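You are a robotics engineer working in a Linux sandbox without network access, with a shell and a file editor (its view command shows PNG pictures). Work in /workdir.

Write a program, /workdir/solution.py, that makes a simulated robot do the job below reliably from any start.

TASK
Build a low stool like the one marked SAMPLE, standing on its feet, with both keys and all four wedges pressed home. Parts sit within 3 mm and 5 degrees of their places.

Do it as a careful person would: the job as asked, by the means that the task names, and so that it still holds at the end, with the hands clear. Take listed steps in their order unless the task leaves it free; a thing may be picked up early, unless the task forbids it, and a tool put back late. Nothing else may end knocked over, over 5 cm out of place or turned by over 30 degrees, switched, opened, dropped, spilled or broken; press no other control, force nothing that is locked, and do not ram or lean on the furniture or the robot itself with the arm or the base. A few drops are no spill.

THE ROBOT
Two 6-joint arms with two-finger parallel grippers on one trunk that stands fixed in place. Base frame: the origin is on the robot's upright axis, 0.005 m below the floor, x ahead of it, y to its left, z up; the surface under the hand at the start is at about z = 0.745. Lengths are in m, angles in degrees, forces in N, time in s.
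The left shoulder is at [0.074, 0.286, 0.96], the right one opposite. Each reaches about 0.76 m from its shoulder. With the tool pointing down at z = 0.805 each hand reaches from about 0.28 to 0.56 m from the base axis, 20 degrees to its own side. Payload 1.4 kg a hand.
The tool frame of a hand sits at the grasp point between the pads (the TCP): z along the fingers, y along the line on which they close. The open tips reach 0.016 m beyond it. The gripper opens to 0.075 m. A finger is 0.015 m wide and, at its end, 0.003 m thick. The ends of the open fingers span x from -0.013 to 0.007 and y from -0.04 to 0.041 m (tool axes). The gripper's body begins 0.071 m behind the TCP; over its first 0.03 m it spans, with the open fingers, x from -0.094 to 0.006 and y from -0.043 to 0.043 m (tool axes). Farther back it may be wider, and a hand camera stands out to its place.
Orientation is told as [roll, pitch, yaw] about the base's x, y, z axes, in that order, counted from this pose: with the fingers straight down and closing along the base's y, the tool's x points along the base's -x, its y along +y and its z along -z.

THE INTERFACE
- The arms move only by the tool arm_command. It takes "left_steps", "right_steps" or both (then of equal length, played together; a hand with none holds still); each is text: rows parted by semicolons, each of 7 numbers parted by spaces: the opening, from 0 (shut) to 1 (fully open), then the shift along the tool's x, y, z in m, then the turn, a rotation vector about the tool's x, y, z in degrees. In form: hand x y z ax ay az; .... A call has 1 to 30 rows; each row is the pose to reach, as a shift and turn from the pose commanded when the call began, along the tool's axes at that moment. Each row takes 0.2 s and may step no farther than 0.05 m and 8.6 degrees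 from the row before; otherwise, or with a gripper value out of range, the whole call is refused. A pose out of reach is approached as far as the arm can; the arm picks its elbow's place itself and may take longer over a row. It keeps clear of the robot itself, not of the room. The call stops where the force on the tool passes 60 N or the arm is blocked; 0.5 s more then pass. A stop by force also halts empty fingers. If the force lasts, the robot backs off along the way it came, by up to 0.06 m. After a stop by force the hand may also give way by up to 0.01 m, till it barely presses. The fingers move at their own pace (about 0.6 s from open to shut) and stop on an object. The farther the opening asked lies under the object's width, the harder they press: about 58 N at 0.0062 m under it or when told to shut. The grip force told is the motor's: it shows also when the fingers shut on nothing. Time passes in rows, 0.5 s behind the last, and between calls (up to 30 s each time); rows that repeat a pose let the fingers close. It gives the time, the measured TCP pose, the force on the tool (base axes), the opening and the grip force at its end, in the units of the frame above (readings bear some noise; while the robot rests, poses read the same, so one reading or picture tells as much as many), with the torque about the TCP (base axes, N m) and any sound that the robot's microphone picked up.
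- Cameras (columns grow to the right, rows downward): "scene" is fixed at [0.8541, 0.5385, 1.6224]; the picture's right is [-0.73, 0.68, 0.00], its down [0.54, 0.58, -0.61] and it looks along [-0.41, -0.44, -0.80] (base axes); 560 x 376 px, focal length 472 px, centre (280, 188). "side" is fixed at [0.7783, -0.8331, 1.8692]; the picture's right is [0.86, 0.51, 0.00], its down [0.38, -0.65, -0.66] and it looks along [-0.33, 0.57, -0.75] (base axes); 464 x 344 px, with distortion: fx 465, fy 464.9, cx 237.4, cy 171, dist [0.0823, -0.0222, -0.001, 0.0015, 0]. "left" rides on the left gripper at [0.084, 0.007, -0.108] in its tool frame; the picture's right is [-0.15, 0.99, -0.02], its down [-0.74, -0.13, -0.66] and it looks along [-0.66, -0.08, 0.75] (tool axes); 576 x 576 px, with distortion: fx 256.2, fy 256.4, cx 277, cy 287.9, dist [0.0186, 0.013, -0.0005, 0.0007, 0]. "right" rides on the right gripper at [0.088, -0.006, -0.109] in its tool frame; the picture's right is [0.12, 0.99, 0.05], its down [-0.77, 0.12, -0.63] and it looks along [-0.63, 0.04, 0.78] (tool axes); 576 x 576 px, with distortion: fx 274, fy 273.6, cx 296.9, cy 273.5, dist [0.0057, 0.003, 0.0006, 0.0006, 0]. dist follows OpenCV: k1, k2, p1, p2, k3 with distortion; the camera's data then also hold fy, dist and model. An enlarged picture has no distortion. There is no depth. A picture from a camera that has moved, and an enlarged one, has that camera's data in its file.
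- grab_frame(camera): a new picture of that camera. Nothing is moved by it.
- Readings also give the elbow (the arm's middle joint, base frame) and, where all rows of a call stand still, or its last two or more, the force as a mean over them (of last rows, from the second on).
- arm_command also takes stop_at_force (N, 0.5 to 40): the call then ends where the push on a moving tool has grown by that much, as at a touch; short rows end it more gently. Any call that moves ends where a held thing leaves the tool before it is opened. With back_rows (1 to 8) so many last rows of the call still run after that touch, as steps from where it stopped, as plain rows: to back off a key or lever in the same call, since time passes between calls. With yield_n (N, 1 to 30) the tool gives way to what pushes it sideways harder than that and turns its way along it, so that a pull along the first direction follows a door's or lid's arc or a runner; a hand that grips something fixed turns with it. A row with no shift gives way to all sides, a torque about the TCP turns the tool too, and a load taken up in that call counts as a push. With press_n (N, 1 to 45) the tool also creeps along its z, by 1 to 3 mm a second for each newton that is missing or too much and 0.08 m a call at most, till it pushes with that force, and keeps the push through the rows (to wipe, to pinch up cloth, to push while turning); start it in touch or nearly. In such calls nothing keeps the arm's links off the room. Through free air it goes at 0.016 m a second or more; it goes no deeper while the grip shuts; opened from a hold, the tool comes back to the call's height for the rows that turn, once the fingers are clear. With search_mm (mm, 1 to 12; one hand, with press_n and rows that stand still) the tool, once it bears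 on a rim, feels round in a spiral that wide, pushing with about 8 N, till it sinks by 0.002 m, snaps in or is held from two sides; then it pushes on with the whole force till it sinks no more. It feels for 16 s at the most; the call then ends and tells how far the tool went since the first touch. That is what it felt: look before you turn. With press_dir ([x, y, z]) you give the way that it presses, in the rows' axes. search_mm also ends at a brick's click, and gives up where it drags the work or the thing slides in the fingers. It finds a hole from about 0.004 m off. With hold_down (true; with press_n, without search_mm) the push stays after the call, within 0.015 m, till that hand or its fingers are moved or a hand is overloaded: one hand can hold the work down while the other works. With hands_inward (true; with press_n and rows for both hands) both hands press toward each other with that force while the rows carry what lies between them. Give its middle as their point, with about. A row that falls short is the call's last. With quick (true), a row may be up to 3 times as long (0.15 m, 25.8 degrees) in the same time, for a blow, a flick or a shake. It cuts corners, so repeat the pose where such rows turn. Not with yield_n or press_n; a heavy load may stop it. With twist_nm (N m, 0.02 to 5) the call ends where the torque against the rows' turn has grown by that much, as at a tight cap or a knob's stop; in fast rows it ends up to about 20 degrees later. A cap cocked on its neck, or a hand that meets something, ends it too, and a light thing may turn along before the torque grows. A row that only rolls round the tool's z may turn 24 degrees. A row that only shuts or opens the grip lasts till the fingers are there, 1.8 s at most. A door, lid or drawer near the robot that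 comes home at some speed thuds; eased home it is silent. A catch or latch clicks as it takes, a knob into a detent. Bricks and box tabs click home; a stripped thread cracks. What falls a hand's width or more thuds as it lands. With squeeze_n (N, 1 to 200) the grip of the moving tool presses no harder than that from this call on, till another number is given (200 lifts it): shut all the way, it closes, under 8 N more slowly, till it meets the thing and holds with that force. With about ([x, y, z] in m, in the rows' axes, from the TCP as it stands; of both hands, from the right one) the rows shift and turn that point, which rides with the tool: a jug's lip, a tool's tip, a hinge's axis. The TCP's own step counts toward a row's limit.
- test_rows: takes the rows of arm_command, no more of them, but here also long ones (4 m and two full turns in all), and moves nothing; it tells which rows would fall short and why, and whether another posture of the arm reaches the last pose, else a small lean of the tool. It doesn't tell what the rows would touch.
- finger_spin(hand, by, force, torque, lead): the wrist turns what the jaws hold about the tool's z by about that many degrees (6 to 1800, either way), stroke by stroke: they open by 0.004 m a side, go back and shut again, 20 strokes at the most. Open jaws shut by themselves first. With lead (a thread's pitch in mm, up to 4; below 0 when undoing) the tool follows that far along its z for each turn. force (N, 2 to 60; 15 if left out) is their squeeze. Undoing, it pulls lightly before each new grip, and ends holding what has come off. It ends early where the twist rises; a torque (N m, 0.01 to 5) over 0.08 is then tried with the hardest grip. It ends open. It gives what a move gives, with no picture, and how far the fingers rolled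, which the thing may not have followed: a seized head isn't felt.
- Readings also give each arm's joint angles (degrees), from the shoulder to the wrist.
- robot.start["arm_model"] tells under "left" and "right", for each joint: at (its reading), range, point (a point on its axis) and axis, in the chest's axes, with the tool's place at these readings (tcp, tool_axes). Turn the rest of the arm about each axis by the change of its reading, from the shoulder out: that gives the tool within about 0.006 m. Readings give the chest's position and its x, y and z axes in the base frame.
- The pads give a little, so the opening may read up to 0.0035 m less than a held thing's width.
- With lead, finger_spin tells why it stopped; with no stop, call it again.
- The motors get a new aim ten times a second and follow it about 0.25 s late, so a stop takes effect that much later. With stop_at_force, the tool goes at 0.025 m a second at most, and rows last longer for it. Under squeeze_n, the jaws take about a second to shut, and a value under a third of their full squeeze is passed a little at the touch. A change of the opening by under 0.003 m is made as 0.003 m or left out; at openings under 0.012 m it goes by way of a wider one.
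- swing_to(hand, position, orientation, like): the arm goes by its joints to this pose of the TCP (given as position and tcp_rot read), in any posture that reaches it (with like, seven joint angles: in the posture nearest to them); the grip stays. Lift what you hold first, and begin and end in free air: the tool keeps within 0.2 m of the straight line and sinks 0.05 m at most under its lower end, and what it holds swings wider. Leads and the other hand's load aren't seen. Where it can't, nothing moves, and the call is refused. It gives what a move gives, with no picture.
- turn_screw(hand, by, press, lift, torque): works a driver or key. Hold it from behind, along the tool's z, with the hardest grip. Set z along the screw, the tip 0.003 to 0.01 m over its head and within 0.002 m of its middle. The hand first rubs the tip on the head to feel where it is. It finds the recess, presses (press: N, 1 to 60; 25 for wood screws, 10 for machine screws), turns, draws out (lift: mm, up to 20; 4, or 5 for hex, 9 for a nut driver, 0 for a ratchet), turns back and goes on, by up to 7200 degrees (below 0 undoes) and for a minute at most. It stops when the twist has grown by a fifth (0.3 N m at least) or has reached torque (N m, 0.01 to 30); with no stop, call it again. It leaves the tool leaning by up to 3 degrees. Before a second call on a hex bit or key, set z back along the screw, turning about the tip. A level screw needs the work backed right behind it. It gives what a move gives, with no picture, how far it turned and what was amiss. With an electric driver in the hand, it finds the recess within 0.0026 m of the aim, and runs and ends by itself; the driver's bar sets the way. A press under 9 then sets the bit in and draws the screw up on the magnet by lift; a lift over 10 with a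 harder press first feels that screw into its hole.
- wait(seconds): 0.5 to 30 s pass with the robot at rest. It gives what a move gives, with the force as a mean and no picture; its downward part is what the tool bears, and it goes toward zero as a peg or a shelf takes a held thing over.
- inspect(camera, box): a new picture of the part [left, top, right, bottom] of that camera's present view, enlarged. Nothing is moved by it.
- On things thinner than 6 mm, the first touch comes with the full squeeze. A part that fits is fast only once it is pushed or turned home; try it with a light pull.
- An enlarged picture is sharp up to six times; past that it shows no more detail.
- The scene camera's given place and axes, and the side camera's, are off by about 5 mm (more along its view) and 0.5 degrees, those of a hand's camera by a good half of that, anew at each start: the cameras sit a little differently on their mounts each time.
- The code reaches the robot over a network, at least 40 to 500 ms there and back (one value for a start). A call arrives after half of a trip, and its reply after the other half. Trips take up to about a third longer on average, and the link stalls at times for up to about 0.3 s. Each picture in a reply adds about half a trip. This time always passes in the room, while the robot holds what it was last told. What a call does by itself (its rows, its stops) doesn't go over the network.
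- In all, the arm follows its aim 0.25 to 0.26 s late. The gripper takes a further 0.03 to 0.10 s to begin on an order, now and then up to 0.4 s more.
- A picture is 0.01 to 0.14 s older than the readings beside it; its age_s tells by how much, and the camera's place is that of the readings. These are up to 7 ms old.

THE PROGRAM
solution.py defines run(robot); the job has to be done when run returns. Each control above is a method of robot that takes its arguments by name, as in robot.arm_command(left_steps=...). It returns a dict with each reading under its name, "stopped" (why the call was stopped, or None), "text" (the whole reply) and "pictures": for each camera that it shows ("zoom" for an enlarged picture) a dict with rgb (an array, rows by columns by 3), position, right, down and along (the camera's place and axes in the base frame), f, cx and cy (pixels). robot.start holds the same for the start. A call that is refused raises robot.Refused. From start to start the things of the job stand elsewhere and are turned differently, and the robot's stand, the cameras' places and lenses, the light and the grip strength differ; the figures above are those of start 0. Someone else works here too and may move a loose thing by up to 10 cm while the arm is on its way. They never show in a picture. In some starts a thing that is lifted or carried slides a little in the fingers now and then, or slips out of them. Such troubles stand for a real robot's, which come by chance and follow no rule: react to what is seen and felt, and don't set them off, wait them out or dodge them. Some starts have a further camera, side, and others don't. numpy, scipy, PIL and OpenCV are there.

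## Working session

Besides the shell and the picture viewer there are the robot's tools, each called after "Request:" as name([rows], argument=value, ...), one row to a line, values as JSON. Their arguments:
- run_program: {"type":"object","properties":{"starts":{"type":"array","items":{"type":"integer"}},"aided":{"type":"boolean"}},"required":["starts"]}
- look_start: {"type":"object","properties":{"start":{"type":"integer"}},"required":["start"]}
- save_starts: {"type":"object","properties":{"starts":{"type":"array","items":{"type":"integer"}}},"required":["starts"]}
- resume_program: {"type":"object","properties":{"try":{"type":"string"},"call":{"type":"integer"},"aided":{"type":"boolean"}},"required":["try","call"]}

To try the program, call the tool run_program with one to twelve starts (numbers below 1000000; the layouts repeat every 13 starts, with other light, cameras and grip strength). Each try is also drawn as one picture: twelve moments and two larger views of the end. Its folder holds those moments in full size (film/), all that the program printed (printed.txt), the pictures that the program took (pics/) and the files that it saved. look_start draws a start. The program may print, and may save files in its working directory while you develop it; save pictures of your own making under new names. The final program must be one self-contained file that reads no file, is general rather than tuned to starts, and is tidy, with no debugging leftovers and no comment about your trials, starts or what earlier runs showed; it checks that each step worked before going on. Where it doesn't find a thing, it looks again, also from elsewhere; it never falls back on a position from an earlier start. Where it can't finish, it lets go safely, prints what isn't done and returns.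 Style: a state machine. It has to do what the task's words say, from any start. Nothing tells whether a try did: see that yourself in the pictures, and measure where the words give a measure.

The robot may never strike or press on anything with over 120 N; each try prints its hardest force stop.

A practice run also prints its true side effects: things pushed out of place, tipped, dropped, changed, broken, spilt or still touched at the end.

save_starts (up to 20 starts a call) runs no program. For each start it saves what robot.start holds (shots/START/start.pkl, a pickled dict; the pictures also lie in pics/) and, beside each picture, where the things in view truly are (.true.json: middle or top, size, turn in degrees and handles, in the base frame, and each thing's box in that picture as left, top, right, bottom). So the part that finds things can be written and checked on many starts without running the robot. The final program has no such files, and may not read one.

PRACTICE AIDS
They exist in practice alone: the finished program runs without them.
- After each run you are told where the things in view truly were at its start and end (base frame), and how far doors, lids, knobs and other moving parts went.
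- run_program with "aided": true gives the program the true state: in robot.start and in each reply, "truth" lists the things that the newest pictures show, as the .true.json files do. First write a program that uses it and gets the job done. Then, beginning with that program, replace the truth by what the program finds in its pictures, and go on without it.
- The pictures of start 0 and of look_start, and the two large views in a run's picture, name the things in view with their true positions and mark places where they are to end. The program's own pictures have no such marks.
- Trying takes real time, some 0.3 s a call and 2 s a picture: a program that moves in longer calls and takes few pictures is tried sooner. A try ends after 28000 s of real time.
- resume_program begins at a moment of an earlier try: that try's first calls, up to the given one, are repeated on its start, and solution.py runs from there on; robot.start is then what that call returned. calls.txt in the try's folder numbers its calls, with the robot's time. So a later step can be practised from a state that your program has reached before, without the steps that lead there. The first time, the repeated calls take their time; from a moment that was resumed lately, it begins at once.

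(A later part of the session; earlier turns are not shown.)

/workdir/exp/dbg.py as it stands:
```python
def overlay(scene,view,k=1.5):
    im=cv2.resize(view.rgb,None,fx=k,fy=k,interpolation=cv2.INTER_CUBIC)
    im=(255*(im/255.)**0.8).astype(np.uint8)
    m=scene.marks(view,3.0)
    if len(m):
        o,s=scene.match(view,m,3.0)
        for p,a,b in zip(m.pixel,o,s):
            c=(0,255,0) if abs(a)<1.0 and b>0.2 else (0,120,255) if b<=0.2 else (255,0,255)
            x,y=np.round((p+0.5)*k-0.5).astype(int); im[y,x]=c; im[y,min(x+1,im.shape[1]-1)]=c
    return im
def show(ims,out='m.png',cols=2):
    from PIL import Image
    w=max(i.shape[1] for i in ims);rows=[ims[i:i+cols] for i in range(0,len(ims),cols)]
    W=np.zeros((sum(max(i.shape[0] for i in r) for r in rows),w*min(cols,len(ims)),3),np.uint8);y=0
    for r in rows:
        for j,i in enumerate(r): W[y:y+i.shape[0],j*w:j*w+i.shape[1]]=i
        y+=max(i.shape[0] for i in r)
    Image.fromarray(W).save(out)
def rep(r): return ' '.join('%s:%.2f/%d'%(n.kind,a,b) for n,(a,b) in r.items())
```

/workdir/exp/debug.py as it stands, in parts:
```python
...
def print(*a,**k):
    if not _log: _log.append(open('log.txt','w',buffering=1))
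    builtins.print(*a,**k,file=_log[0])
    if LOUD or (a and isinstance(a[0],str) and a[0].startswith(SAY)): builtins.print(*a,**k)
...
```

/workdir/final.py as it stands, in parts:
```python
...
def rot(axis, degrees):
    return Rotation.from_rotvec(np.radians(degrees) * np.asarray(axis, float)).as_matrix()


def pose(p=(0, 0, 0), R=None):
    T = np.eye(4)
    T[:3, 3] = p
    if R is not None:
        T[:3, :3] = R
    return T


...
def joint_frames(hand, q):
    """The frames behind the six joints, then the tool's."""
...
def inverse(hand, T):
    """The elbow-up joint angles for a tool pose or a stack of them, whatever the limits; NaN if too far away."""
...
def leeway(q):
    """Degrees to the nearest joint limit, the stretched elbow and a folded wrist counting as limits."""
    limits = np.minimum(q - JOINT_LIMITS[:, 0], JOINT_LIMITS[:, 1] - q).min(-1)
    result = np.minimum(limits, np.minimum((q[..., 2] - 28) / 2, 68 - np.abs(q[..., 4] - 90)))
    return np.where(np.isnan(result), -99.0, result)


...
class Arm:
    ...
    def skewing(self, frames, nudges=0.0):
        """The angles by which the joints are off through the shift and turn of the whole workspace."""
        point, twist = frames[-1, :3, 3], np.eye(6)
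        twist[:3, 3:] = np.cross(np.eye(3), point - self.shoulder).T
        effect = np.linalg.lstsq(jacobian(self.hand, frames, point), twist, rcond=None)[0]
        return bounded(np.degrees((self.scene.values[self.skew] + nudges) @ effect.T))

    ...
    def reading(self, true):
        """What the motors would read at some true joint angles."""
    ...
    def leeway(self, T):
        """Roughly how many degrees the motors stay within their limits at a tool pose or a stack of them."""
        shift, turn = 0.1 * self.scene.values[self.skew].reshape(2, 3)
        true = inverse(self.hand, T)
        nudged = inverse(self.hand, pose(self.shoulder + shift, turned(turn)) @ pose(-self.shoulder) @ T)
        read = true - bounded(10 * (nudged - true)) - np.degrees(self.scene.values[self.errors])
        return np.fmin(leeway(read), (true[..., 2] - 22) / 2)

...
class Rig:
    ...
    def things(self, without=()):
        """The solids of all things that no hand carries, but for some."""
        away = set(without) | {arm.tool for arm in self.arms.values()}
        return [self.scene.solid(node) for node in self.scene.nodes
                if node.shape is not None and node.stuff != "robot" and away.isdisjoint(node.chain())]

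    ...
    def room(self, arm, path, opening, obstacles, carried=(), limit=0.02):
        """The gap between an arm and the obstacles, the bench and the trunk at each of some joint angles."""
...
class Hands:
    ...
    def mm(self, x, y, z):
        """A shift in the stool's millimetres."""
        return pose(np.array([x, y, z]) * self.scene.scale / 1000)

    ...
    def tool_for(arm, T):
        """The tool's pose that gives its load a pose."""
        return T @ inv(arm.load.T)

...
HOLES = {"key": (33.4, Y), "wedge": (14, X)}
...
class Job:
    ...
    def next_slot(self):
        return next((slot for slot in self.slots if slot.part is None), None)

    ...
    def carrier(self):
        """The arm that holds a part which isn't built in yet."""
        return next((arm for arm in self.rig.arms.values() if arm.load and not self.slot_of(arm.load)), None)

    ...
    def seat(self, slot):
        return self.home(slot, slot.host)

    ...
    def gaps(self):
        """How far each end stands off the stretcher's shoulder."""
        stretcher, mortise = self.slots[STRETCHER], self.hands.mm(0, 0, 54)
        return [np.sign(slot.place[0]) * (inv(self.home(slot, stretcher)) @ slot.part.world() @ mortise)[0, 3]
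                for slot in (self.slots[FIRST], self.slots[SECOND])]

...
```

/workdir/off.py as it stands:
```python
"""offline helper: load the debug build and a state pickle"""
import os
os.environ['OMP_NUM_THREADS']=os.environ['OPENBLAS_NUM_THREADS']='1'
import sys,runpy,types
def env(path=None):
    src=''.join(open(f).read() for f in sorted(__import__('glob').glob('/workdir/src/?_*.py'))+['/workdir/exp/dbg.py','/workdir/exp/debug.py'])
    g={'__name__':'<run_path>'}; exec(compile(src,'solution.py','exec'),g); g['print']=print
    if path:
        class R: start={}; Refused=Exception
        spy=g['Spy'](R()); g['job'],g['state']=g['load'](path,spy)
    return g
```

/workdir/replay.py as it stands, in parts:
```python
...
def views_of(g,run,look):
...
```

View /workdir/m.png

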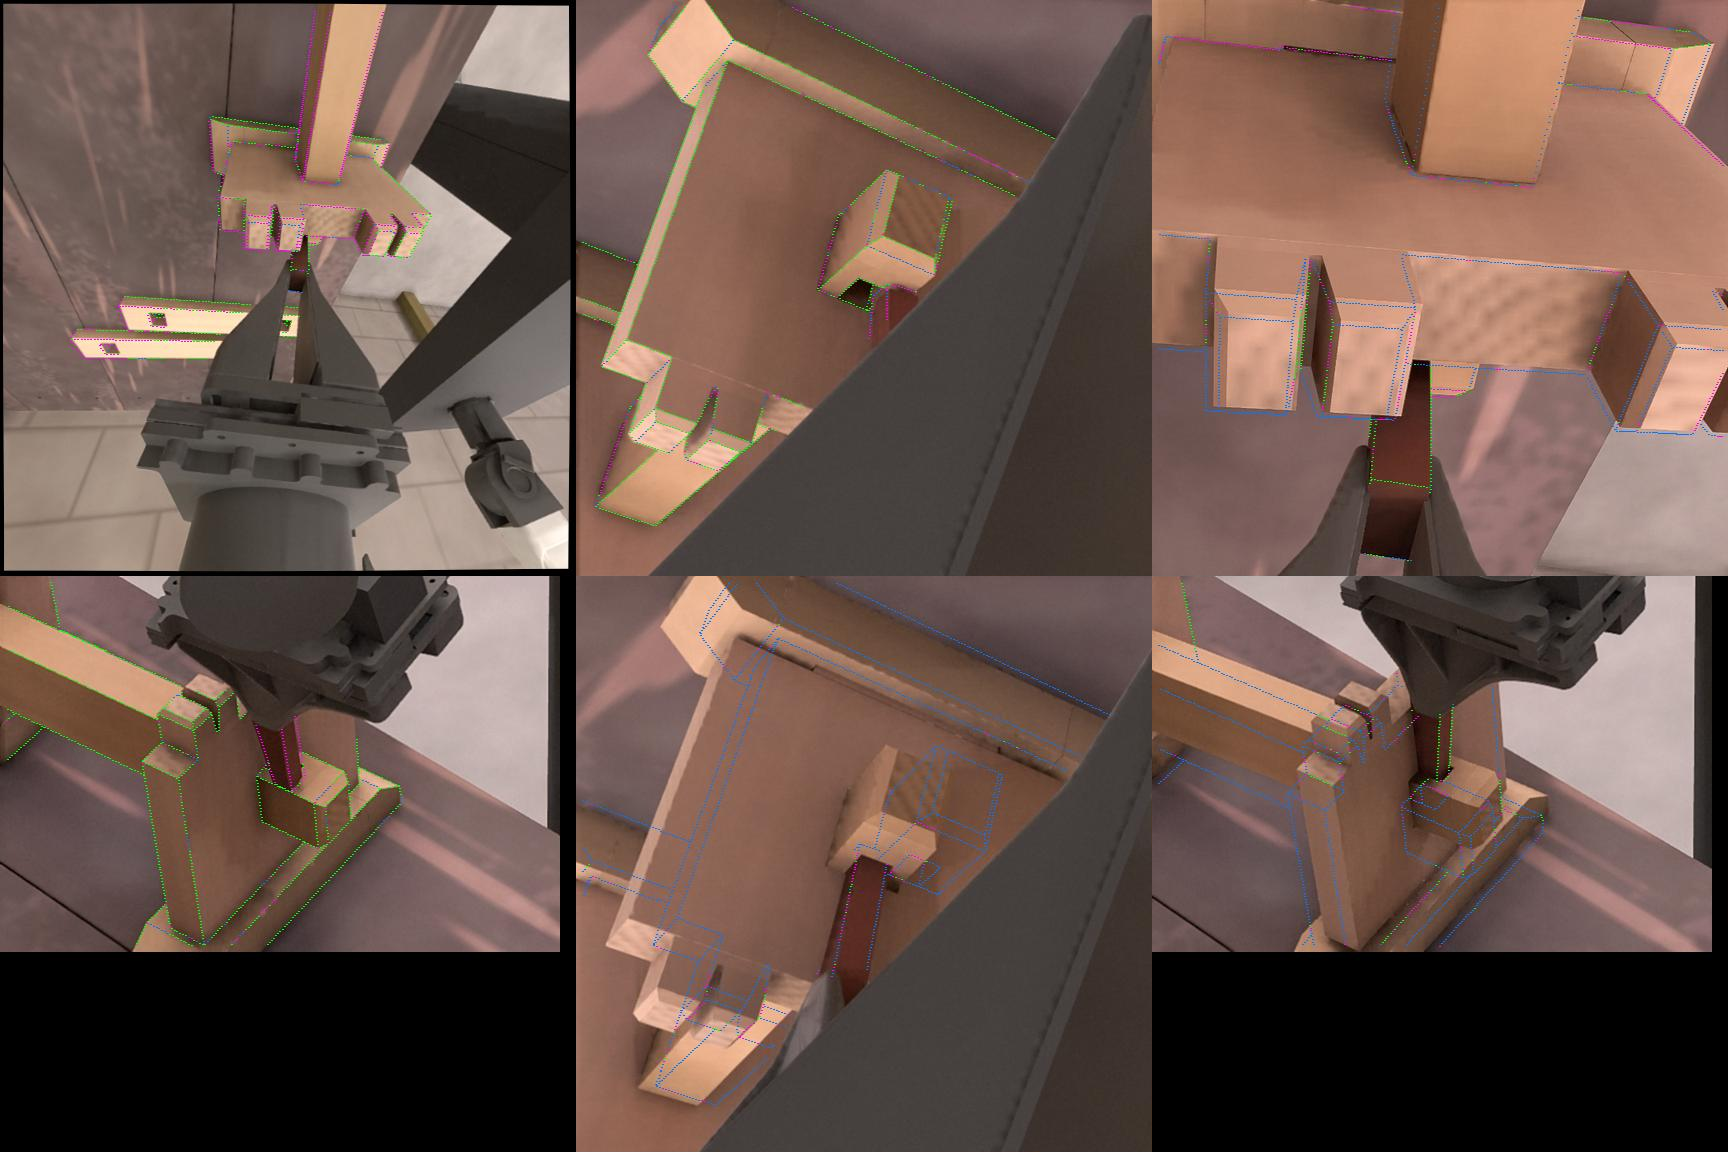

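```bash
cd /workdir; cat src/e_arm.py
```

```text
# ----------------------------------------------------------------------------
# The arms. The left one is the mirror image of the right one.
# ----------------------------------------------------------------------------

JOINT_LIMITS = np.array([[-148, 173], [-88, 118], [2, 175], [-88, 88], [2, 178], [-118, 118]], float)
JOINT_AXES = (Z, Y, Y, Y, X, Y)
JOINT_PLACES = np.array([(0.06, -0.3, 0.96), (0.02, 0, 0), (0, 0, 0.264), (-0.06, 0, 0.245), (0, 0, 0.074), (0, 0, 0)])
FLANGE = pose((0.044, 0.1663, 0), np.array([[1, 0, 0], [0, 0, 1], [0, -1, 0]], float))
MIRROR = np.diag([1.0, -1.0, 1.0, 1.0])
FULL_OPENING = 0.075
# How far a joint trails its command through friction, and the link its motor through play (degrees).
FRICTION = np.array([0.08, 0.24, 0.08, 0.42, 0.52, 0.55])
BACKLASH = np.array([0.1, 0.06, 0.02, 0.06, 0.11, 0.09])
STIFFNESS = np.array([360.0, 360.0, 370.0, 21.0, 21.0, 21.0])
FLEX = 6000.0  # newtons per metre by which the links bend beyond what the motors read
# The links' masses (frame, kg, centre), and the degrees per newton metre by which their weight bends each joint.
MASSES = ((1, 1.47, (0, 0, 0.13)), (2, 0.98, (-0.05, 0, 0.12)), (3, 0.47, (-0.05, 0, 0.06)), (4, 0.4, (0, 0.036, 0)),
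          (6, 0.75, (-0.044, 0, -0.11)))
SAG = {"left": np.array([0, 0.04, 0.025, 0.63, 1.8, 0]), "right": np.array([0, 0.04, 0.02, 0.45, 0.88, 0])}
MOST_SKEW = 8.6  # degrees by which a shift of the whole workspace can set a joint off
# What is left unexplained of each joint's angle, with an empty and with a full hand (degrees).
WANDER = np.array([[0.11, 0.04, 0.05, 0.09, 0.07, 0.06], [0.11, 0.09, 0.1, 0.18, 0.15, 0.12]])


def joint_frames(hand, q):
    """The frames behind the six joints, then the tool's."""
    frames, T = [], np.eye(4)
    for place, (i, j), angle in zip(JOINT_PLACES, ((0, 1), (2, 0), (2, 0), (2, 0), (1, 2), (2, 0)), np.radians(q)):
        step = pose(place)
        step[i, i] = step[j, j] = math.cos(angle)
        step[j, i], step[i, j] = math.sin(angle), -math.sin(angle)
        T = T @ step
        frames.append(T)
    frames = np.array(frames + [T @ FLANGE])
    return MIRROR @ frames @ MIRROR if hand == "left" else frames


def forward(hand, q):
    return joint_frames(hand, q)[-1]


def joint_axes(hand, frames):
    axes = np.array(JOINT_AXES) * ((-1, 1, -1) if hand == "left" else 1)
    return np.einsum("nij,nj->ni", frames[:6, :3, :3], axes)


def jacobian(hand, frames, point):
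    """Shift of a point on the tool (m) and turn of the tool (rad) per radian of each joint."""
    axes = joint_axes(hand, frames)
    return np.hstack([np.cross(axes, point - frames[:6, :3, 3]), axes]).T


def sag(hand, frames):
    """The angles by which the arm's weight bends its joints beyond what they read."""
    moments = sum(mass * (apply(frames[link], centre) - frames[:6, :3, 3]) * (np.arange(6) <= link)[:, None]
                  for link, mass, centre in MASSES)
    return SAG[hand] * -9.81 * np.cross(joint_axes(hand, frames), moments)[:, 2]


def bounded(angles):
    return angles / np.maximum(np.abs(angles).max(-1, keepdims=True) / MOST_SKEW, 1)


def inverse(hand, T):
    """The elbow-up joint angles for a tool pose or a stack of them, whatever the limits; NaN if too far away."""
    if hand == "left":
        T = MIRROR @ T @ MIRROR
    x_axis, z_axis = T[..., :3, 0], T[..., :3, 2]
    wx, wy, wz = np.moveaxis(T[..., :3, 3] - 0.044 * x_axis - 0.1663 * z_axis - JOINT_PLACES[0], -1, 0)
    swing = np.arctan2(wy, wx)
    c, s = np.cos(swing), np.sin(swing)
    (xo, xs), (zo, zs) = ((c * v[..., 0] + s * v[..., 1], c * v[..., 1] - s * v[..., 0]) for v in (x_axis, z_axis))
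    side = np.arccos(np.clip(zs, -1, 1))
    pitch = np.arctan2(zo, z_axis[..., 2]) % (2 * math.pi)
    c, s = np.cos(pitch), np.sin(pitch)
    roll = np.arctan2(xs * np.sin(side) - (s * xo + c * x_axis[..., 2]) * zs, c * xo - s * x_axis[..., 2])
    out, up = np.hypot(wx, wy) - 0.02 - 0.074 * s, wz - 0.074 * c
    upper, fore = 0.264, math.hypot(0.06, 0.245)
    cosine = (out * out + up * up - upper * upper - fore * fore) / (2 * upper * fore)
    bend = np.arccos(np.where(np.abs(cosine) > 1, np.nan, cosine))
    shoulder = np.arctan2(out, up) - np.arctan2(fore * np.sin(bend), upper + fore * cosine)
    elbow = bend + math.atan2(0.06, 0.245)
    return np.degrees(np.stack([swing, shoulder, elbow, pitch - shoulder - elbow, side, roll], -1))


def leeway(q):
    """Degrees to the nearest joint limit, the stretched elbow and a folded wrist counting as limits."""
    limits = np.minimum(q - JOINT_LIMITS[:, 0], JOINT_LIMITS[:, 1] - q).min(-1)
    result = np.minimum(limits, np.minimum((q[..., 2] - 28) / 2, 68 - np.abs(q[..., 4] - 90)))
    return np.where(np.isnan(result), -99.0, result)


def tool_pose(p, yaw=0.0, tilt=0.0):
    """Fingers down, turned by yaw, then leaning forward by tilt."""
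    return pose(p, rot(Z, yaw) @ rot(Y, -tilt) @ DOWN)


class Arm:
    """One arm: where it truly is, learnt from its camera, and commands that allow for its friction."""

    def __init__(self, robot, scene, hand):
        self.scene, self.hand, self.side = scene, hand, 1 if hand == "left" else -1
        self.shoulder = JOINT_PLACES[0] * (1, -self.side, 1)
        self.errors = scene.reserve(np.radians([0.5, 0.35, 0.4, 2.5, 1.7, 2.5]))
        self.wander = scene.reserve(np.radians(WANDER[0]))
        self.skew = scene.reserve(scene.spread((2, 2, 1.5), (0.15, 0.35, 0.15)))
        scene.values[[self.skew[4], self.errors[1]]] = np.radians([-0.9, 0.35])
        # The joints may be off by degrees, yet in mid-reach the fingertips are off by millimetres only.
        usual = tool_pose((0.42, 0.3 * self.side, 0.85))
        effect = jacobian(hand, joint_frames(hand, inverse(hand, usual)), usual[:3, 3])
        scene.tie(self.skew[:3], self.errors, -effect[:3])
        self.tool = scene.add(Node(hand + " tool", None, np.eye(4)))
        self.tool.unknowns = np.r_[self.errors, self.wander, self.skew]
        self.mount = inv(self.read_pose(robot.start)) @ camera_pose(robot.start["pictures"][hand])
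        self.camera = scene.add(Node(hand, self.tool, self.mount), 3.0, 0.35)
        self.palm = scene.add(Node(hand + " palm", self.tool, np.eye(4), palm_shape(self.mount), "robot"))
        self.fingers = [scene.add(Node(hand + " finger", self.tool, np.eye(4), finger_shape(side), "robot"))
                        for side in (1, -1)]
        self.links = [scene.add(Node(hand + " link", None, np.eye(4), shape, "robot")) for shape in link_shapes()]
        self.q = np.delete(np.array(robot.start[hand + "_joint angles"], float), 2)
        self.lean, self.lead = np.zeros(6), np.zeros(6)
        self.aim = self.q.copy()
        self.grip, self.width, self.force = 1.0, FULL_OPENING, np.zeros(3)
        self.load, self.gripped, self.fumbles = None, 0.0, 0
        self.source = self.way_out = None
        self.sense(robot.start)

    def read_pose(self, reply):
        turn = Rotation.from_euler("xyz", reply[self.hand + "_tcp_rot"], degrees=True).as_matrix()
        return pose(reply[self.hand + "_position"], turn @ DOWN)

    def sense(self, reply):
        self.width = reply[self.hand + "_width"]
        self.force = np.array(reply.get(self.hand + "_mean force", reply[self.hand + "_ft_force"]), float)
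        q = inverse(self.hand, self.read_pose(reply))
        listed = np.delete(np.array(reply[self.hand + "_joint angles"], float), 2)
        self.locate(q if np.abs(q - listed).max() < 0.5 else listed)

    def sense_picture(self, data):
        """A hand's picture carries a newer reading of that hand."""
        q = inverse(self.hand, camera_pose(data) @ inv(self.mount))
        if np.abs(q - self.q).max() < 3:
            self.locate(q)

    def locate(self, q):
        """Pose the arm's nodes from read joint angles; what has moved is known less well."""
        scene = self.scene
        keep = np.exp(-np.abs(q - self.q) / 3.0 - 0.02)
        scene.values = scene.values.copy()
        scene.values[self.wander] *= keep
        scene.cov[self.wander, :] *= keep[:, None]
        scene.cov[:, self.wander] *= keep
        scene.cov[self.wander, self.wander] += (1 - keep ** 2) * np.radians(WANDER[int(self.load is not None)]) ** 2
        self.q = q
        frames = joint_frames(self.hand, self.joints())
        T = self.tool.T = frames[-1]
        local = np.kron(np.eye(2), T[:3, :3].T) @ jacobian(self.hand, frames, T[:3, 3])
        nudged = self.skewing(joint_frames(self.hand, q), 1e-5 * np.eye(7, 6))
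        self.tool.basis = np.hstack([local, local, local @ np.radians(nudged[:6] - nudged[6]).T / 1e-5])
        for link, frame in zip(self.links, frames[1:4]):
            link.T = frame
        gap = self.width if self.load is None else self.gripped
        for finger, side in zip(self.fingers, (1, -1)):
            finger.T = pose((0, side * gap / 2, 0))

    def skewing(self, frames, nudges=0.0):
        """The angles by which the joints are off through the shift and turn of the whole workspace."""
        point, twist = frames[-1, :3, 3], np.eye(6)
        twist[:3, 3:] = np.cross(np.eye(3), point - self.shoulder).T
        effect = np.linalg.lstsq(jacobian(self.hand, frames, point), twist, rcond=None)[0]
        return bounded(np.degrees((self.scene.values[self.skew] + nudges) @ effect.T))

    def error(self, q):
        """True joint angles less read ones, at some read ones."""
        values, frames = self.scene.values, joint_frames(self.hand, q)
        steady = np.degrees(values[self.errors] + values[self.wander]) - BACKLASH * self.lean
        return steady + sag(self.hand, frames) + self.skewing(frames)

    def joints(self):
        return self.q + self.error(self.q)

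    def reading(self, true):
        """What the motors would read at some true joint angles."""
        q = true
        for _ in range(12):
            miss = true - q - self.error(q)
            q = q + 0.85 * miss
            if np.abs(miss).max() < 0.01:
                break
        return q

    def leeway(self, T):
        """Roughly how many degrees the motors stay within their limits at a tool pose or a stack of them."""
        shift, turn = 0.1 * self.scene.values[self.skew].reshape(2, 3)
        true = inverse(self.hand, T)
        nudged = inverse(self.hand, pose(self.shoulder + shift, turned(turn)) @ pose(-self.shoulder) @ T)
        read = true - bounded(10 * (nudged - true)) - np.degrees(self.scene.values[self.errors])
        return np.fmin(leeway(read), (true[..., 2] - 22) / 2)

    def strain(self, T, least=2.5):
        """A cost for tool poses that grows toward the arm's limits and is infinite within some degrees of them."""
        room = self.leeway(T)
        return np.where(room > least, 30 / np.maximum(room + 1, 1) ** 1.5, np.inf)

    def trim(self, gain=1.0):
        """At rest in free air: correct the reckoned command by the reading."""
        self.aim = self.aim + gain * (self.q + FRICTION * self.lean - self.aim)

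    def levers(self, point):
        """The shift of a point of the tool per radian of each joint."""
        return jacobian(self.hand, joint_frames(self.hand, self.joints()), point)[:3]

    def yielding(self, force, point):
        """The angles by which the command must lead the joints for a point of the tool to push with a force."""
        return np.degrees(self.levers(point).T @ force / STIFFNESS)

    def bearing(self, T, force, point):
        """The pose and lead with which a point of the tool yields to a force upward only, from a pose."""
        lead = self.yielding(force, point)
        return lifted(T, -self.levers(point)[2] @ np.radians(lead)), lead

    def hand_bodies(self, tools, opening):
        """The hand's solids at a stack of tool poses, each with the extra room that it should get."""
        for finger, side in zip(self.fingers, (1, -1)):
            yield Solid(finger.shape, 1.0, tools @ pose((0, side * opening / 2, 0))), 0.0
        yield Solid(self.palm.shape, 1.0, tools), 0.003

    def bodies(self, path, opening, carried=()):
        """The same for the whole arm and its load along a path of joint angles."""
        frames = np.array([joint_frames(self.hand, q) for q in path])
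        yield from self.hand_bodies(frames[:, -1], opening)
        for shape, size, T in carried:
            yield Solid(shape, size, frames[:, -1] @ T), 0.0
        for index, link in enumerate(self.links):
            yield Solid(link.shape, 1.0, frames[:, index + 1]), 0.008

    def solids(self, q, opening):
        return [Solid(shape, size, T[0]) for (shape, size, T), _ in self.bodies([q], opening)]

    def rows(self, path, leads=()):
        """Rows that take the true joints along a path, the command leading them by some angles."""
        last, at = self.aim, self.joints()
        rows = []
        for q, self.lead in itertools.zip_longest(path, leads, fillvalue=np.zeros(6)):
            self.lean = np.clip(self.lean + (q - at) / (0.25 * FRICTION), -1, 1)
            at = q
            aim = self.reading(q) + FRICTION * self.lean + self.lead
            aim = np.clip(aim, JOINT_LIMITS[:, 0] + 0.3, JOINT_LIMITS[:, 1] - 0.3)
            rows += [(step, self.lean) for step in self._steps(last, aim)]
            last = aim
        return rows

    def _steps(self, start, goal):
        """Joint angles from start to goal, close enough together for a row each."""
        for count in itertools.count(int(np.abs(goal - start).max() / 9.0) + 1):
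            steps = np.linspace(start, goal, count + 1)
            tools = [forward(self.hand, q) for q in steps]
            if all(distance(A, B) < 0.045 and angle_between(A, B) < 7.8 for A, B in zip(tools, tools[1:])):
                return steps[1:]

    def text(self, rows):
        origin = inv(forward(self.hand, self.aim))
        steps = [origin @ forward(self.hand, aim) for aim, _ in rows]
        return "; ".join(" ".join("%.6f" % v for v in (self.grip, *T[:3, 3], *np.degrees(rotvec(T)))) for T in steps)
```

```bash
cd /workdir; cat > t91.py <<'E'
import off,sys,glob,re,numpy as np
g=off.env('runs/095_start200/state_418.pkl'); globals().update({k:v for k,v in g.items() if not k.startswith('__')})
np.set_printoptions(precision=1,suppress=True,linewidth=190)
slot,arm=job.next_slot(),job.carrier(); hands=job.hands; rig=job.rig
rim,tight=HOLES['key']
def at(height, aside=0.0, tilt=0.0):
    gap = np.sign(slot.lean) * (job.gaps()[int(slot.lean > 0)] / 2 - 0.0006)
    tip = job.seat(slot) @ pose(gap * X) @ hands.mm(*height * Z + aside * tight)
    return tip @ pose(R=rot(np.cross(Z, tight), tilt))
print('errors',np.degrees(job.scene.values[arm.errors]),'skew',job.scene.values[arm.skew]*1000)
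for h,t in ((16,0),(5,0),(5,5),(5,8),(5,11),(-5,11),(5,-5),(5,-11)):
    tool=hands.tool_for(arm,at(rim+h,0,t)); q=inverse(arm.hand,tool)
    print(h,t,'true',q,'read',arm.reading(q),'leeway',arm.leeway(tool),'room',rig.room(arm,[q],arm.gripped,rig.things())*1000,'skewing',arm.skewing(joint_frames(arm.hand,q)))
E
python3 t91.py; grep '^4[23][0-9] ' runs/095_start200/calls.txt | cut -c1-100 | head -3; python3 - <<'E'
import json,glob
fs=sorted(glob.glob('/workdir/runs/095_start200/pics/*.json'))
print(len(fs),fs[:2])
E
```

```text
errors [-0.4  0.4  0.4  1.8 -1.1 -5.2] skew [  9.2   2.6  -0.6  -1.5 -19.1  -1. ]
16 0 true [ 46.6  45.8  57.8  73.2  86.9 -43.6] read [ 47.3  43.2  61.3  69.6  87.2 -37.9] leeway 16.925405025800497 room [11.4] skewing [-0.5  1.9 -4.4  1.9  0.8 -0.4]
5 0 true [ 46.5  45.7  60.3  70.8  86.9 -43.7] read [ 47.3  43.2  63.6  67.2  87.2 -37.9] leeway 18.077366741294547 room [9.6] skewing [-0.5  1.8 -4.2  1.8  0.8 -0.5]
5 5 true [ 44.7  52.   49.3  79.2  83.3 -45. ] read [ 45.5  48.9  53.7  75.   83.6 -39.4] leeway 13.236432546217827 room [5.1] skewing [-0.4  2.4 -5.6  2.6  0.8 -0.4]
5 8 true [ 43.7  56.8  40.8  85.2  81.2 -45.9] read [ 44.5  53.2  46.4  80.5  81.5 -40.3] leeway 8.209010848515007 room [3.7] skewing [-0.4  3.3 -7.5  3.5  0.8 -0.3]
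5 11 true [ 42.8  63.7  28.   93.4  79.3 -46.9] read [ 43.5  58.9  36.   87.4  79.5 -41.3] leeway 0.6600285028814454 room [3.5] skewing [-0.2  4.  -8.6  4.2  0.5 -0.2]
-5 11 true [ 42.7  62.2  33.1  89.8  79.3 -46.9] read [ 43.4  57.8  40.3  84.3  79.5 -41.3] leeway 4.223550647885688 room [2.3] skewing [-0.3  3.9 -8.6  4.2  0.7 -0.2]
5 -5 true [ 48.4  40.7  69.3  63.5  90.7 -42.4] read [ 49.2  38.4  72.   60.2  91.  -36.6] leeway 22.18064766245415 room [5.7] skewing [-0.5  1.5 -3.5  1.4  0.8 -0.6]
5 -11 true [ 50.7  35.7  78.5  55.4  95.5 -41.2] read [ 51.6  33.6  80.7  52.4  95.9 -35.2] leeway 26.500589002845224 room [3.6] skewing [-0.6  1.2 -2.9  1.   0.8 -0.7]
420 615.9 s grab_frame
421 621.7 s arm_command
422 621.9 s grab_frame
841 ['/workdir/runs/095_start200/pics/000_left.json', '/workdir/runs/095_start200/pics/000_right.json']
```

```bash
cd /workdir; for f in runs/0[4-9]*/log.txt; do awk -v f=$(dirname $f | sed 's/runs.//') '/^STATE/{s=$2} />> .*(out of reach|meet|short)/{c[s]++} END{for(k in c) printf "%s %s %d; ", f,k,c[k]}' $f; done; echo; echo; for f in runs/0[5-9]*/log.txt; do awk -v f=$(dirname $f | sed 's/runs.//') '/^STATE/{if(n>1) printf "%s %s@%s x%d; ", f,s,c,n; s=$2; c=$4; n=0} /lined up/{n++}' $f; done; echo; grep -c 'lined up' runs/0[5-9]*/log.txt | awk -F: '{s+=$2} END{print s}'
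```

```text
043_start16 start_pin 1; 043_start18 start_pin 2; 046_start0 next_step 1; 056_start8 tip_part 1; 068_start8 tip_part 1; 074_start73 shift_part 1; 074_start76 search 1; 095_start200 start_pin 1; 

058_start27 start_pin@437 x2; 059_start44 start_pin@531 x2; 059_start52 start_pin@282 x2; 059_start53 start_pin@260 x2; 059_start54 start_pin@590 x2; 095_start208 start_pin@342 x2; 095_start208 start_pin@598 x2; 095_start209 start_pin@1035 x2; 095_start210 start_pin@1086 x2; 095_start211 start_pin@422 x2; 
116
```

```bash
cd /workdir; sed -n 1,449p src/d_vision.py | grep -n 'def \|^class ' ; sed -n '/    def fit(/,/^class \|^def /p' src/d_vision.py
```

```text
8:def camera_pose(data):
13:def lookup(image, points):
21:class View:
24:    def __init__(self, data, camera):
42:    def frozen(self):
48:    def project(self, points):
52:    def rays(self, pixels):
55:    def inside(self, pixels, margin=0.0):
59:    def slopes(self, blur):
68:class Node:
71:    def __init__(self, kind, parent, T, shape=None, stuff=None):
76:    def tracked(self):
79:    def world(self):
82:    def chain(self):
86:class Marks:
89:    def __init__(self, **arrays):
92:    def __len__(self):
95:    def __getitem__(self, which):
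99:class Scene:
102:    def __init__(self, scale, scale_spread):
110:    def reserve(self, spreads):
118:    def tie(self, unknowns, others, matrix):
125:    def spread(millimetres, degrees):
128:    def add(self, node, millimetres=None, degrees=None):
134:    def loosen(self, node, millimetres, degrees, axes=None):
140:    def reset(self, node, parent, T, millimetres, degrees, axes=None):
146:    def family(self, root):
149:    def size_of(self, node):
152:    def solid(self, node, T=None):
155:    def snapshot(self):
158:    def restore(self, base, step=None):
168:    def motion(self, node, points):
180:    def cast(self, view, pixels):
201:    def marks(self, view, spacing=6.0):
242:    def _classify(self, view, m):
264:    def _scores(view, m, shifts, blur):
276:    def search(self, sights, cov):
291:        def rate(guesses, blur):
322:    def seek(self, views, node):
331:    def match(view, m, reach):
351:    def _weights(self, view, m, strength):
357:    def _solve(self, views, base, step, reaches, skip=()):
378:    def agreement(self, views):
393:    def fit(self, views, step=None):
410:    def measure(self, view, root):
417:    def _lock_on(self, view, base, step, cov):
447:    def _narrowed(cov, information):
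    def fit(self, views, step=None):
        """Update the estimate from simultaneous views, perhaps from a first step on; return each thing's agreement."""
        base = self.snapshot()
        if step is None:
            step, cov = np.zeros(len(self.cov)), self.cov
            for view in views:
                step, cov = self._lock_on(view, base, step, cov)
        step, information = self._solve(views, base, step, (5.0, 3.0))
        self.restore(base, step)
        report = self.agreement(views)
        doubted = [self.nodes.index(node) for node, (share, _) in report.items() if share < 0.45]
        if doubted:
            step, information = self._solve(views, base, step, (3.0,), doubted)
            self.restore(base, step)
        self.cov = self._narrowed(self.cov, information)
        return report

    def measure(self, view, root):
        """Update the estimate from one thing alone that already lies on its picture."""
        base, skip = self.snapshot(), [index for index, node in enumerate(self.nodes) if root not in node.chain()]
        step, information = self._solve([view], base, np.zeros(len(self.cov)), (3.0,), skip)
        self.restore(base, step)
        self.cov = self._narrowed(self.cov, information)

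    def _lock_on(self, view, base, step, cov):
        """Search for all things together, then for one after the other, each narrowing the next search."""
        self.restore(base, step)
        m = self.marks(view)
        if len(m) < 8:
            return step, cov
        own = [node.unknowns for node in view.camera.chain() if node.unknowns is not None]
        shared = np.concatenate(own)
        camera_only = cov[:, shared] @ np.linalg.pinv(cov[np.ix_(shared, shared)], hermitian=True) @ cov[shared]
        jump = self.search([(view, m)], camera_only)
        if jump.any():
            step = step + jump
            cov = self._narrowed(cov, m.across.T @ m.across / (len(m) * 4.0 ** 2 / 6))
            self.restore(base, step)
            m = self.marks(view)
        start = step
        things, counts = np.unique(m.owner, return_counts=True)
        for index in things[np.argsort(-counts)]:
            part = m[m.owner == index]
            part.pixel = part.pixel + part.flow @ (step - start)
            if len(part) < 6:
                continue
            jump = self.search([(view, part)], cov)
            if jump.any():
                if self._scores(view, part, (part.flow @ jump)[None], 1.5)[0] > 0.2 * len(part):
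                    step = step + jump
                    cov = self._narrowed(cov, part.across.T @ part.across / (len(part) * 1.5 ** 2 / 6))
        return step, cov

    @staticmethod
    def _narrowed(cov, information):
        cov = cov @ np.linalg.inv(np.eye(len(cov)) + information @ cov)
        return (cov + cov.T) / 2
```

```bash
cd /workdir; for n in 206 208; do awk '/INJECT (9|1[0-2]) wedge/{f=1} f' runs/095_start$n/log.txt | grep -v 'STATE next_step\|cs     low: $' | sed 's/real.*//' | cut -c1-170 | sed -n 1,42p; done
```

```text
!! INJECT 9 wedge travel 0.8 height 176 [747]
Setback in start_pin: injected
!! [749] injected ['start_pin', 'carry', 'go'] ['wedge']
STATE recover call 749 
!! lost wedge [754]
STATE search call 757 
  look 165 [762] csLR   l:chi1/0.3mm r:chi0/0.3mm   low: 
  spots [[ 388.5 -109.4  764. ]
 [ 401.6 -421.9  761.6]
 [ 579.9 -469.7  746.6]
 [ 382.4 -542.3  761.6]]
  look 166 [766] RRc   r:chi4/0.7mm   low: 
  look 167 [770] RRc   r:chi4/0.5mm   low: 
  look 168 [774] RRc   r:chi0/0.3mm   low: 
    trial False 0.00 [ 388.3 -109.3    0. ] [ -0.2  -0.8 100. ]
  look 169 [779] RRcs   r:chi2/0.4mm   low: 
  look 170 [786] LLRcs   l:chi6/2.4mm r:chi2/0.5mm   low: 
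  look 171 [792] RRcs   r:chi3/1.3mm   low: 
    trial False 0.00 [ 388.3 -109.3    0. ] [ -0.2  -0.8 100. ]
  look 172 [797] RRcs   r:chi3/1.4mm   low: 
  look 173 [804] LLRcs   l:chi5/2.5mm r:chi1/0.4mm   low: 
  look 174 [810] RRcs   r:chi0/0.4mm   low: 
    trial False 0.00 [ 388.3 -109.3    0. ] [ -0.2  -0.8 100. ]
Setback in search: the wedge can't be found
!! [810] the wedge can't be found ['search'] []
STATE recover call 810 
STATE search call 816 
  look 176 [821] csLR   l:chi1/0.4mm r:chi0/0.3mm   low: 
  spots [[ 388.5 -109.4  764. ]
 [ 387.7   30.6  746.6]]
  look 177 [825] RRc   r:chi1/0.5mm   low: 
  look 178 [829] RRc   r:chi6/0.7mm   low: 
  look 179 [833] RRc   r:chi2/0.7mm   low: 
    trial False 0.00 [ 388.3 -109.3    0. ] [ -0.2  -0.8 100. ]
  look 180 [837] RLR   l:chi1/0.2mm r:chi3/0.7mm   low: 
  look 181 [841] RLR   l:chi0/0.1mm r:chi2/0.8mm   low: 
  look 182 [846] LLR   l:chi1/0.3mm r:chi0/0.4mm   low: 
    trial False 0.00 [ 388.3 -109.3    0. ] [ -0.2  -0.8 100. ]
Setback in search: the wedge can't be found
!! [846] the wedge can't be found ['search'] []
STATE recover call 846 
STATE search call 852 
!! INJECT 11 wedge travel 0.85 height 172 [1020]
Setback in start_pin: injected
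!! [1022] injected ['start_pin', 'carry', 'go'] ['wedge']
STATE recover call 1022 
!! lost wedge [1027]
STATE search call 1030 
  look 211 [1035] csLR   l:chi0/0.2mm r:chi1/0.4mm   low: 
  spots [[ 360.5 -275.3  747.1]
 [ 331.8 -180.7  765. ]
 [ 337.5 -727.2  762.1]
 [ 206.4 -717.8  762.1]]
  look 212 [1040] RRcs   r:chi0/0.1mm   low: 
  look 213 [1045] RRcs   r:chi2/0.6mm   low: 
  look 214 [1050] RRcs   r:chi1/0.5mm   low: 
    trial False 0.00 [ 331.7 -180.9    0.1] [  1.2  -0.8 100. ]
  look 215 [1056] RLRcs   l:chi1/0.1mm r:chi1/0.4mm   low: 
  look 216 [1062] LLRc   l:chi7/1.7mm r:chi1/0.5mm   low: 
  look 217 [1068] RLRc   l:chi0/0.3mm r:chi1/0.4mm   low: 
    trial False 0.00 [ 331.7 -180.9    0.1] [  1.2  -0.8 100. ]
  look 218 [1073] RLRs   l:chi0/0.1mm r:chi2/0.8mm   low: 
  look 219 [1078] RLRs   l:chi0/0.0mm r:chi1/0.4mm   low: 
  look 220 [1083] RLRs   l:chi0/0.0mm r:chi0/0.0mm   low: 
    trial False 0.00 [ 331.7 -180.9    0.1] [  1.2  -0.8 100. ]
    trial False 0.17 [ 288.7 -711.1  107.1] [ -4.6  93.6 -34.9]
    trial False 0.12 [ 301.8 -741.7   94.7] [ 4.6 93.6 34.9]
    trial False 0.18 [ 295.  -706.5  108.2] [-12.9  92.  -37. ]
    trial False 0.14 [ 308.  -742.    95.5] [ 0.4 96.7 25.6]
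    trial False 0.13 [ 294.6 -711.8  104.1] [ -8.9  96.  -26.4]
    trial False 0.14 [ 284.1 -714.1  107.6] [  7.1  93.4 -35.1]
Setback in search: the wedge can't be found
!! [1083] the wedge can't be found ['search'] []
STATE recover call 1083 
STATE search call 1089 
  look 222 [1094] csLR   l:chi0/0.1mm r:chi1/0.5mm   low: 
  spots [[ 331.8 -180.7  765.2]
 [ 420.7 -489.3  747.3]
 [ 352.7 -726.   762.3]
 [ 511.5 -721.9  762.3]
 [ 213.  -742.   762.3]]
  look 223 [1100] RLRcs   l:chi1/0.3mm r:chi0/0.3mm   low: 
  look 224 [1104] RLR   l:chi0/0.1mm r:chi1/0.3mm   low: 
  look 225 [1110] LLRc   l:chi4/1.0mm r:chi1/0.4mm   low: 
```

```bash
cd /workdir; sed -n 1,66p src/d_vision.py; sed -n '/    def cast(/,/    def _scores/p' src/d_vision.py; cat replay.py | head -40
```

```text
# ----------------------------------------------------------------------------
# Pictures and the scene estimate
# ----------------------------------------------------------------------------


def camera_pose(data):
    u, _, vt = np.linalg.svd(np.column_stack([data["right"], data["down"], data["along"]]))
    return pose(data["position"], u @ vt)


def lookup(image, points):
    """Bilinear values of an image at an array of (column, row) points."""
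    grid = points.reshape(len(points), -1, 2).astype(np.float32)
    values = [cv2.remap(image, part, None, cv2.INTER_LINEAR, borderMode=cv2.BORDER_REPLICATE)
              for part in np.array_split(grid, len(grid) // 30000 + 1)]
    return np.concatenate(values).reshape(points.shape[:-1] + image.shape[2:])


class View:
    """A picture without distortion, tied to the node of its camera."""

    def __init__(self, data, camera):
        self.camera = camera
        self.focal = np.array([data["f"], data.get("fy", data["f"])], float)
        self.centre = np.array([data["cx"], data["cy"]], float) - 0.5
        rgb = np.ascontiguousarray(data["rgb"])
        shown = np.full(rgb.shape[:2], 255, np.uint8)
        if data.get("dist") is not None:
            K = np.array([[self.focal[0], 0, self.centre[0]], [0, self.focal[1], self.centre[1]], [0, 0, 1]])
            rgb, shown = (cv2.undistort(image, K, np.asarray(data["dist"], float)) for image in (rgb, shown))
        self.border = cv2.distanceTransform(np.pad(shown[1:-1, 1:-1] // 255, 1), cv2.DIST_C, 3)
        self.rgb = rgb
        self.size = np.array(rgb.shape[1::-1])
        red, green, blue = np.moveaxis(rgb.astype(np.float32), 2, 0)
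        self.colour = np.dstack([(red + green + blue) / 3, 1.5 * (red - green), 0.7 * (green - blue)])
        # High on wood and low on the bench, whatever the exposure and the colour cast.
        self.wood = 3.0 * np.log((red + 25) / (green + 25)) + 0.6 * np.log(red + 25)
        self._slopes = {}

    def frozen(self):
        """The same picture, its camera staying where it is now."""
        view = copy.copy(self)
        view.camera, view._slopes = Node(self.camera.kind, None, self.camera.world()), {}
        return view

    def project(self, points):
        """Pixels of points given in the camera's own axes."""
        return self.centre + self.focal * points[..., :2] / np.maximum(points[..., 2:], 1e-3)

    def rays(self, pixels):
        return np.concatenate([(pixels - self.centre) / self.focal, np.ones(pixels.shape[:-1] + (1,))], -1)

    def inside(self, pixels, margin=0.0):
        column, row = np.moveaxis(np.clip(pixels, 0, self.size - 1).astype(int), -1, 0)
        return self.border[row, column] > margin

    def slopes(self, blur):
        """Steps of woodiness and of brightness along columns and rows, at a blur in pixels."""
        if blur not in self._slopes:
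            layers = cv2.GaussianBlur(np.dstack([self.wood, np.log(self.colour[..., 0] + 25)]), (0, 0), blur)
            steps = [cv2.Sobel(layers, cv2.CV_32F, dx, 1 - dx, ksize=3) * (2.5 * blur / 8) for dx in (1, 0)]
            self._slopes[blur] = np.dstack(steps)
        return self._slopes[blur]

    def cast(self, view, pixels):
        """Depth, index of the thing (-1 for none) and surface normal behind each pixel."""
        camera = view.camera.world()
        rays = view.rays(pixels) @ camera[:3, :3].T
        lengths = np.linalg.norm(rays, axis=1)
        depth, owner = np.full(len(rays), np.inf), np.full(len(rays), -1)
        normal = np.tile(Z, (len(rays), 1))
        for index, node in enumerate(self.nodes):
            if node.shape is None:
                continue
            T, size = node.world(), self.size_of(node)
            offset = apply(T, node.shape.middle * size) - camera[:3, 3]
            reach = offset @ offset - (node.shape.radius * size) ** 2
            near = np.flatnonzero((rays @ offset / lengths > math.sqrt(max(reach, 0))) | (reach < 0))
            if len(near):
                t, n = node.shape.cast(apply(inv(T), camera[:3, 3]) / size, rays[near] @ T[:3, :3] / size)
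                first = t < depth[near]
                hit = near[first]
                depth[hit], owner[hit], normal[hit] = t[first], index, n[first] @ T[:3, :3].T
        return depth, owner, normal

    def marks(self, view, spacing=6.0):
        """Sample the edges that the view should show, with their response to the unknowns."""
        camera = view.camera.world()
        back = inv(camera)
        owner, edge, where, points, heading = [], [], [], [], []
        for index, node in enumerate(self.nodes):
            if not node.tracked:
                continue
            ends = apply(back @ node.world(), node.shape.edges * self.size_of(node))
            pixels = view.project(ends)
            lengths = np.linalg.norm(pixels[:, 1] - pixels[:, 0], axis=1)
            shown = np.all((pixels.max(1) > 0) & (pixels.min(1) < view.size), axis=1) & (ends[..., 2].max(1) > 0.03)
            counts = np.where(shown & (lengths > 3), np.clip(lengths / spacing, 1, 150), 0).astype(int)
            which = np.repeat(np.arange(len(ends)), counts)
            t = (np.arange(len(which)) - np.repeat(np.cumsum(counts) - counts, counts) + 0.5) / counts[which]
            owner.append(np.full(len(which), index))
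            edge.append(which)
            where.append(t)
            heading.append(ends[which, 1] - ends[which, 0])
            points.append(ends[which, 0] + t[:, None] * heading[-1])
        m = Marks(owner=np.concatenate(owner), edge=np.concatenate(edge), where=np.concatenate(where),
                  point=np.vstack(points), heading=np.vstack(heading), pixel=view.project(np.vstack(points)))
        m = m[view.inside(m.pixel, 5) & (m.point[:, 2] > 0.03)]
        m = m[self.cast(view, m.pixel)[0] > m.point[:, 2] - 0.0006]
        m.tangent = view.project(m.point + 1e-3 * m.heading) - m.pixel
        m.tangent /= np.linalg.norm(m.tangent, axis=1, keepdims=True)
        m.normal = m.tangent[:, ::-1] * (-1, 1)
        m = self._classify(view, m)
        world = apply(camera, m.point)
        lens = np.zeros((len(m), 2, 3))
        lens[:, 0, 0], lens[:, 1, 1] = view.focal[:, None] / m.point[:, 2]
        lens[:, :, 2] = -(m.pixel - view.centre) / m.point[:, 2:]
        moved = -self.motion(view.camera, world)
        for index in np.unique(m.owner):
            node, own = self.nodes[index], m.owner == index
            moved[own] += self.motion(node, world[own])
            moved[own, :, 0] = (world[own] - node.world()[:3, 3]) / self.scale
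        m.flow = lens @ camera[:3, :3].T @ moved
        m.across = np.einsum("ni,nij->nj", m.normal, m.flow)
        return m

    def _classify(self, view, m):
        """Keep the marks that part two unlike surfaces; say which side is wood or lit."""
        offsets = np.array([-2.5, -0.4, 0.4, 2.5])[:, None, None]
        depth, owner, normal = self.cast(view, (m.pixel + offsets * m.normal).reshape(-1, 2))
        depth, owner, normal = depth.reshape(4, -1), owner.reshape(4, -1), normal.reshape(4, -1, 3)
        stuff = np.array([node.stuff for node in self.nodes] + ["bench"], object)[owner]
        alike = (owner[:-1] == owner[1:]) & (np.sum(normal[:-1] * normal[1:], axis=2) > 0.9)
        steady = alike | ((owner[:-1] == owner[1:]) & (stuff[1:] == "robot"))
        jump = np.abs(np.minimum(depth[1], 9) - np.minimum(depth[2], 9)) > 0.004
        dark = np.array([node.kind in PINS for node in self.nodes] + [False])[owner]
        pale = ~dark & ((stuff == "wood") | (stuff == "rack"))
        paler, lit = (dark[1] & pale[2]) * 1.0 - (dark[2] & pale[1]), normal[2, :, 2] - normal[1, :, 2]
        m.wood = np.where(paler == 0, (stuff[2] == "wood") * 1.0 - (stuff[1] == "wood"), 0.0)
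        m.lit = np.sign(paler + np.where((stuff[1] == stuff[2]) & ~jump & (np.abs(lit) > 0.5), np.sign(lit), 0.0))
        m.bold = (m.wood != 0) | (paler != 0)
        m.clean = steady[0] & steady[2]
        masked = (stuff == "robot") & (depth < m.point[:, 2])
        return m[(~alike[1] | jump) & ~masked.any(0)]

    # -- coarse search -------------------------------------------------------

    @staticmethod
    def _scores(view, m, shifts, blur):
"""replay.py RUN state_call look...: refit stored looks from a state"""
import sys,re,json,glob,numpy as np,time,off
from PIL import Image
def pics(run,call,count):
    out=[]
    calls=[int(l.split()[0]) for l in open('runs/%s/calls.txt'%run) if 'grab_frame' in l or 'inspect' in l]
    files=sorted((f for f in glob.glob('runs/%s/pics/*.json'%run) if '/000_' not in f),key=lambda f:int(f.split('/')[-1].split('_')[0]))
    for c in range(call-count+1,call+1):
        f=[files[calls.index(c)]]
        d=json.load(open(f[0])); d['rgb']=np.array(Image.open(f[0][:-4]+'png').convert('RGB')); out.append(d)
    return out
def views_of(g,run,look):
    job=g['job']; l=[l for l in open('runs/%s/log.txt'%run) if l.startswith('  look %d '%look)][0]
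    m=re.match(r'  look \d+ \[(\d+)\] (\w+)',l); print(l.strip()[:200])
    vs=[]
    for c,d in zip(m[2],pics(run,int(m[1]),len(m[2]))):
        name=dict(L='left',R='right',c='scene',s='side')[c]
        if name in job.rig.arms: job.rig.arms[name].sense_picture(d)
        vs.append(g['View'](d,job.rig.cameras[name]))
    return vs
if __name__=='__main__':
    run=sys.argv[1]; g=off.env('runs/%s/state_%03d.pkl'%(run,int(sys.argv[2]))); job=g['job']
    import os; os.makedirs('runs/x',exist_ok=True)
    for look in map(int,sys.argv[3:]):
        vs=views_of(g,run,look); arm=job.carrier(); T0=arm.load.T
        job.hands.unsettle(arm.load,0.4); g['DEBUG'].n=look
        t=time.time(); os.chdir('runs/x'); job.hands.compare(vs,[arm.load]); os.chdir('../..')
        D=g['inv'](T0)@arm.load.T; print('    change',D[:3,3]*1000,np.degrees(g['rotvec'](D)),'%.1fs'%(time.time()-t))
```

```bash
cd /workdir; cat > t92.py <<'E'
import off,replay,numpy as np,cv2
rows=[]
for run,st,looks in (('095_start206',757,(166,168)),('095_start208',1030,(215,217))):
    g=off.env('runs/%s/state_%03d.pkl'%(run,st)); job=g['job']
    ims=[];ws=[]
    for look in looks:
        vs=replay.views_of(g,run,look)
        for v in (vs[0],vs[-1] if look==looks[0] else vs[-2]):
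            rgb=cv2.GaussianBlur(v.rgb.astype(np.float32),(0,0),1.0)+6
            w=2.2*np.log(rgb[...,0]/rgb[...,1])
            f=lambda im:cv2.resize(im,(384,384))
            ims.append(f(v.rgb[...,::-1])); ws.append(f(cv2.applyColorMap(np.uint8(np.clip(w/2,0,1)*255),cv2.COLORMAP_JET)))
    rows+= [np.hstack(ims),np.hstack(ws)]
cv2.imwrite('m.png',np.vstack(rows))
E
python3 t92.py
```

```text
look 166 [766] RRc   r:chi4/0.7mm   low:
look 168 [774] RRc   r:chi0/0.3mm   low:
look 215 [1056] RLRcs   l:chi1/0.1mm r:chi1/0.4mm   low:
look 217 [1068] RLRc   l:chi0/0.3mm r:chi1/0.4mm   low:
```

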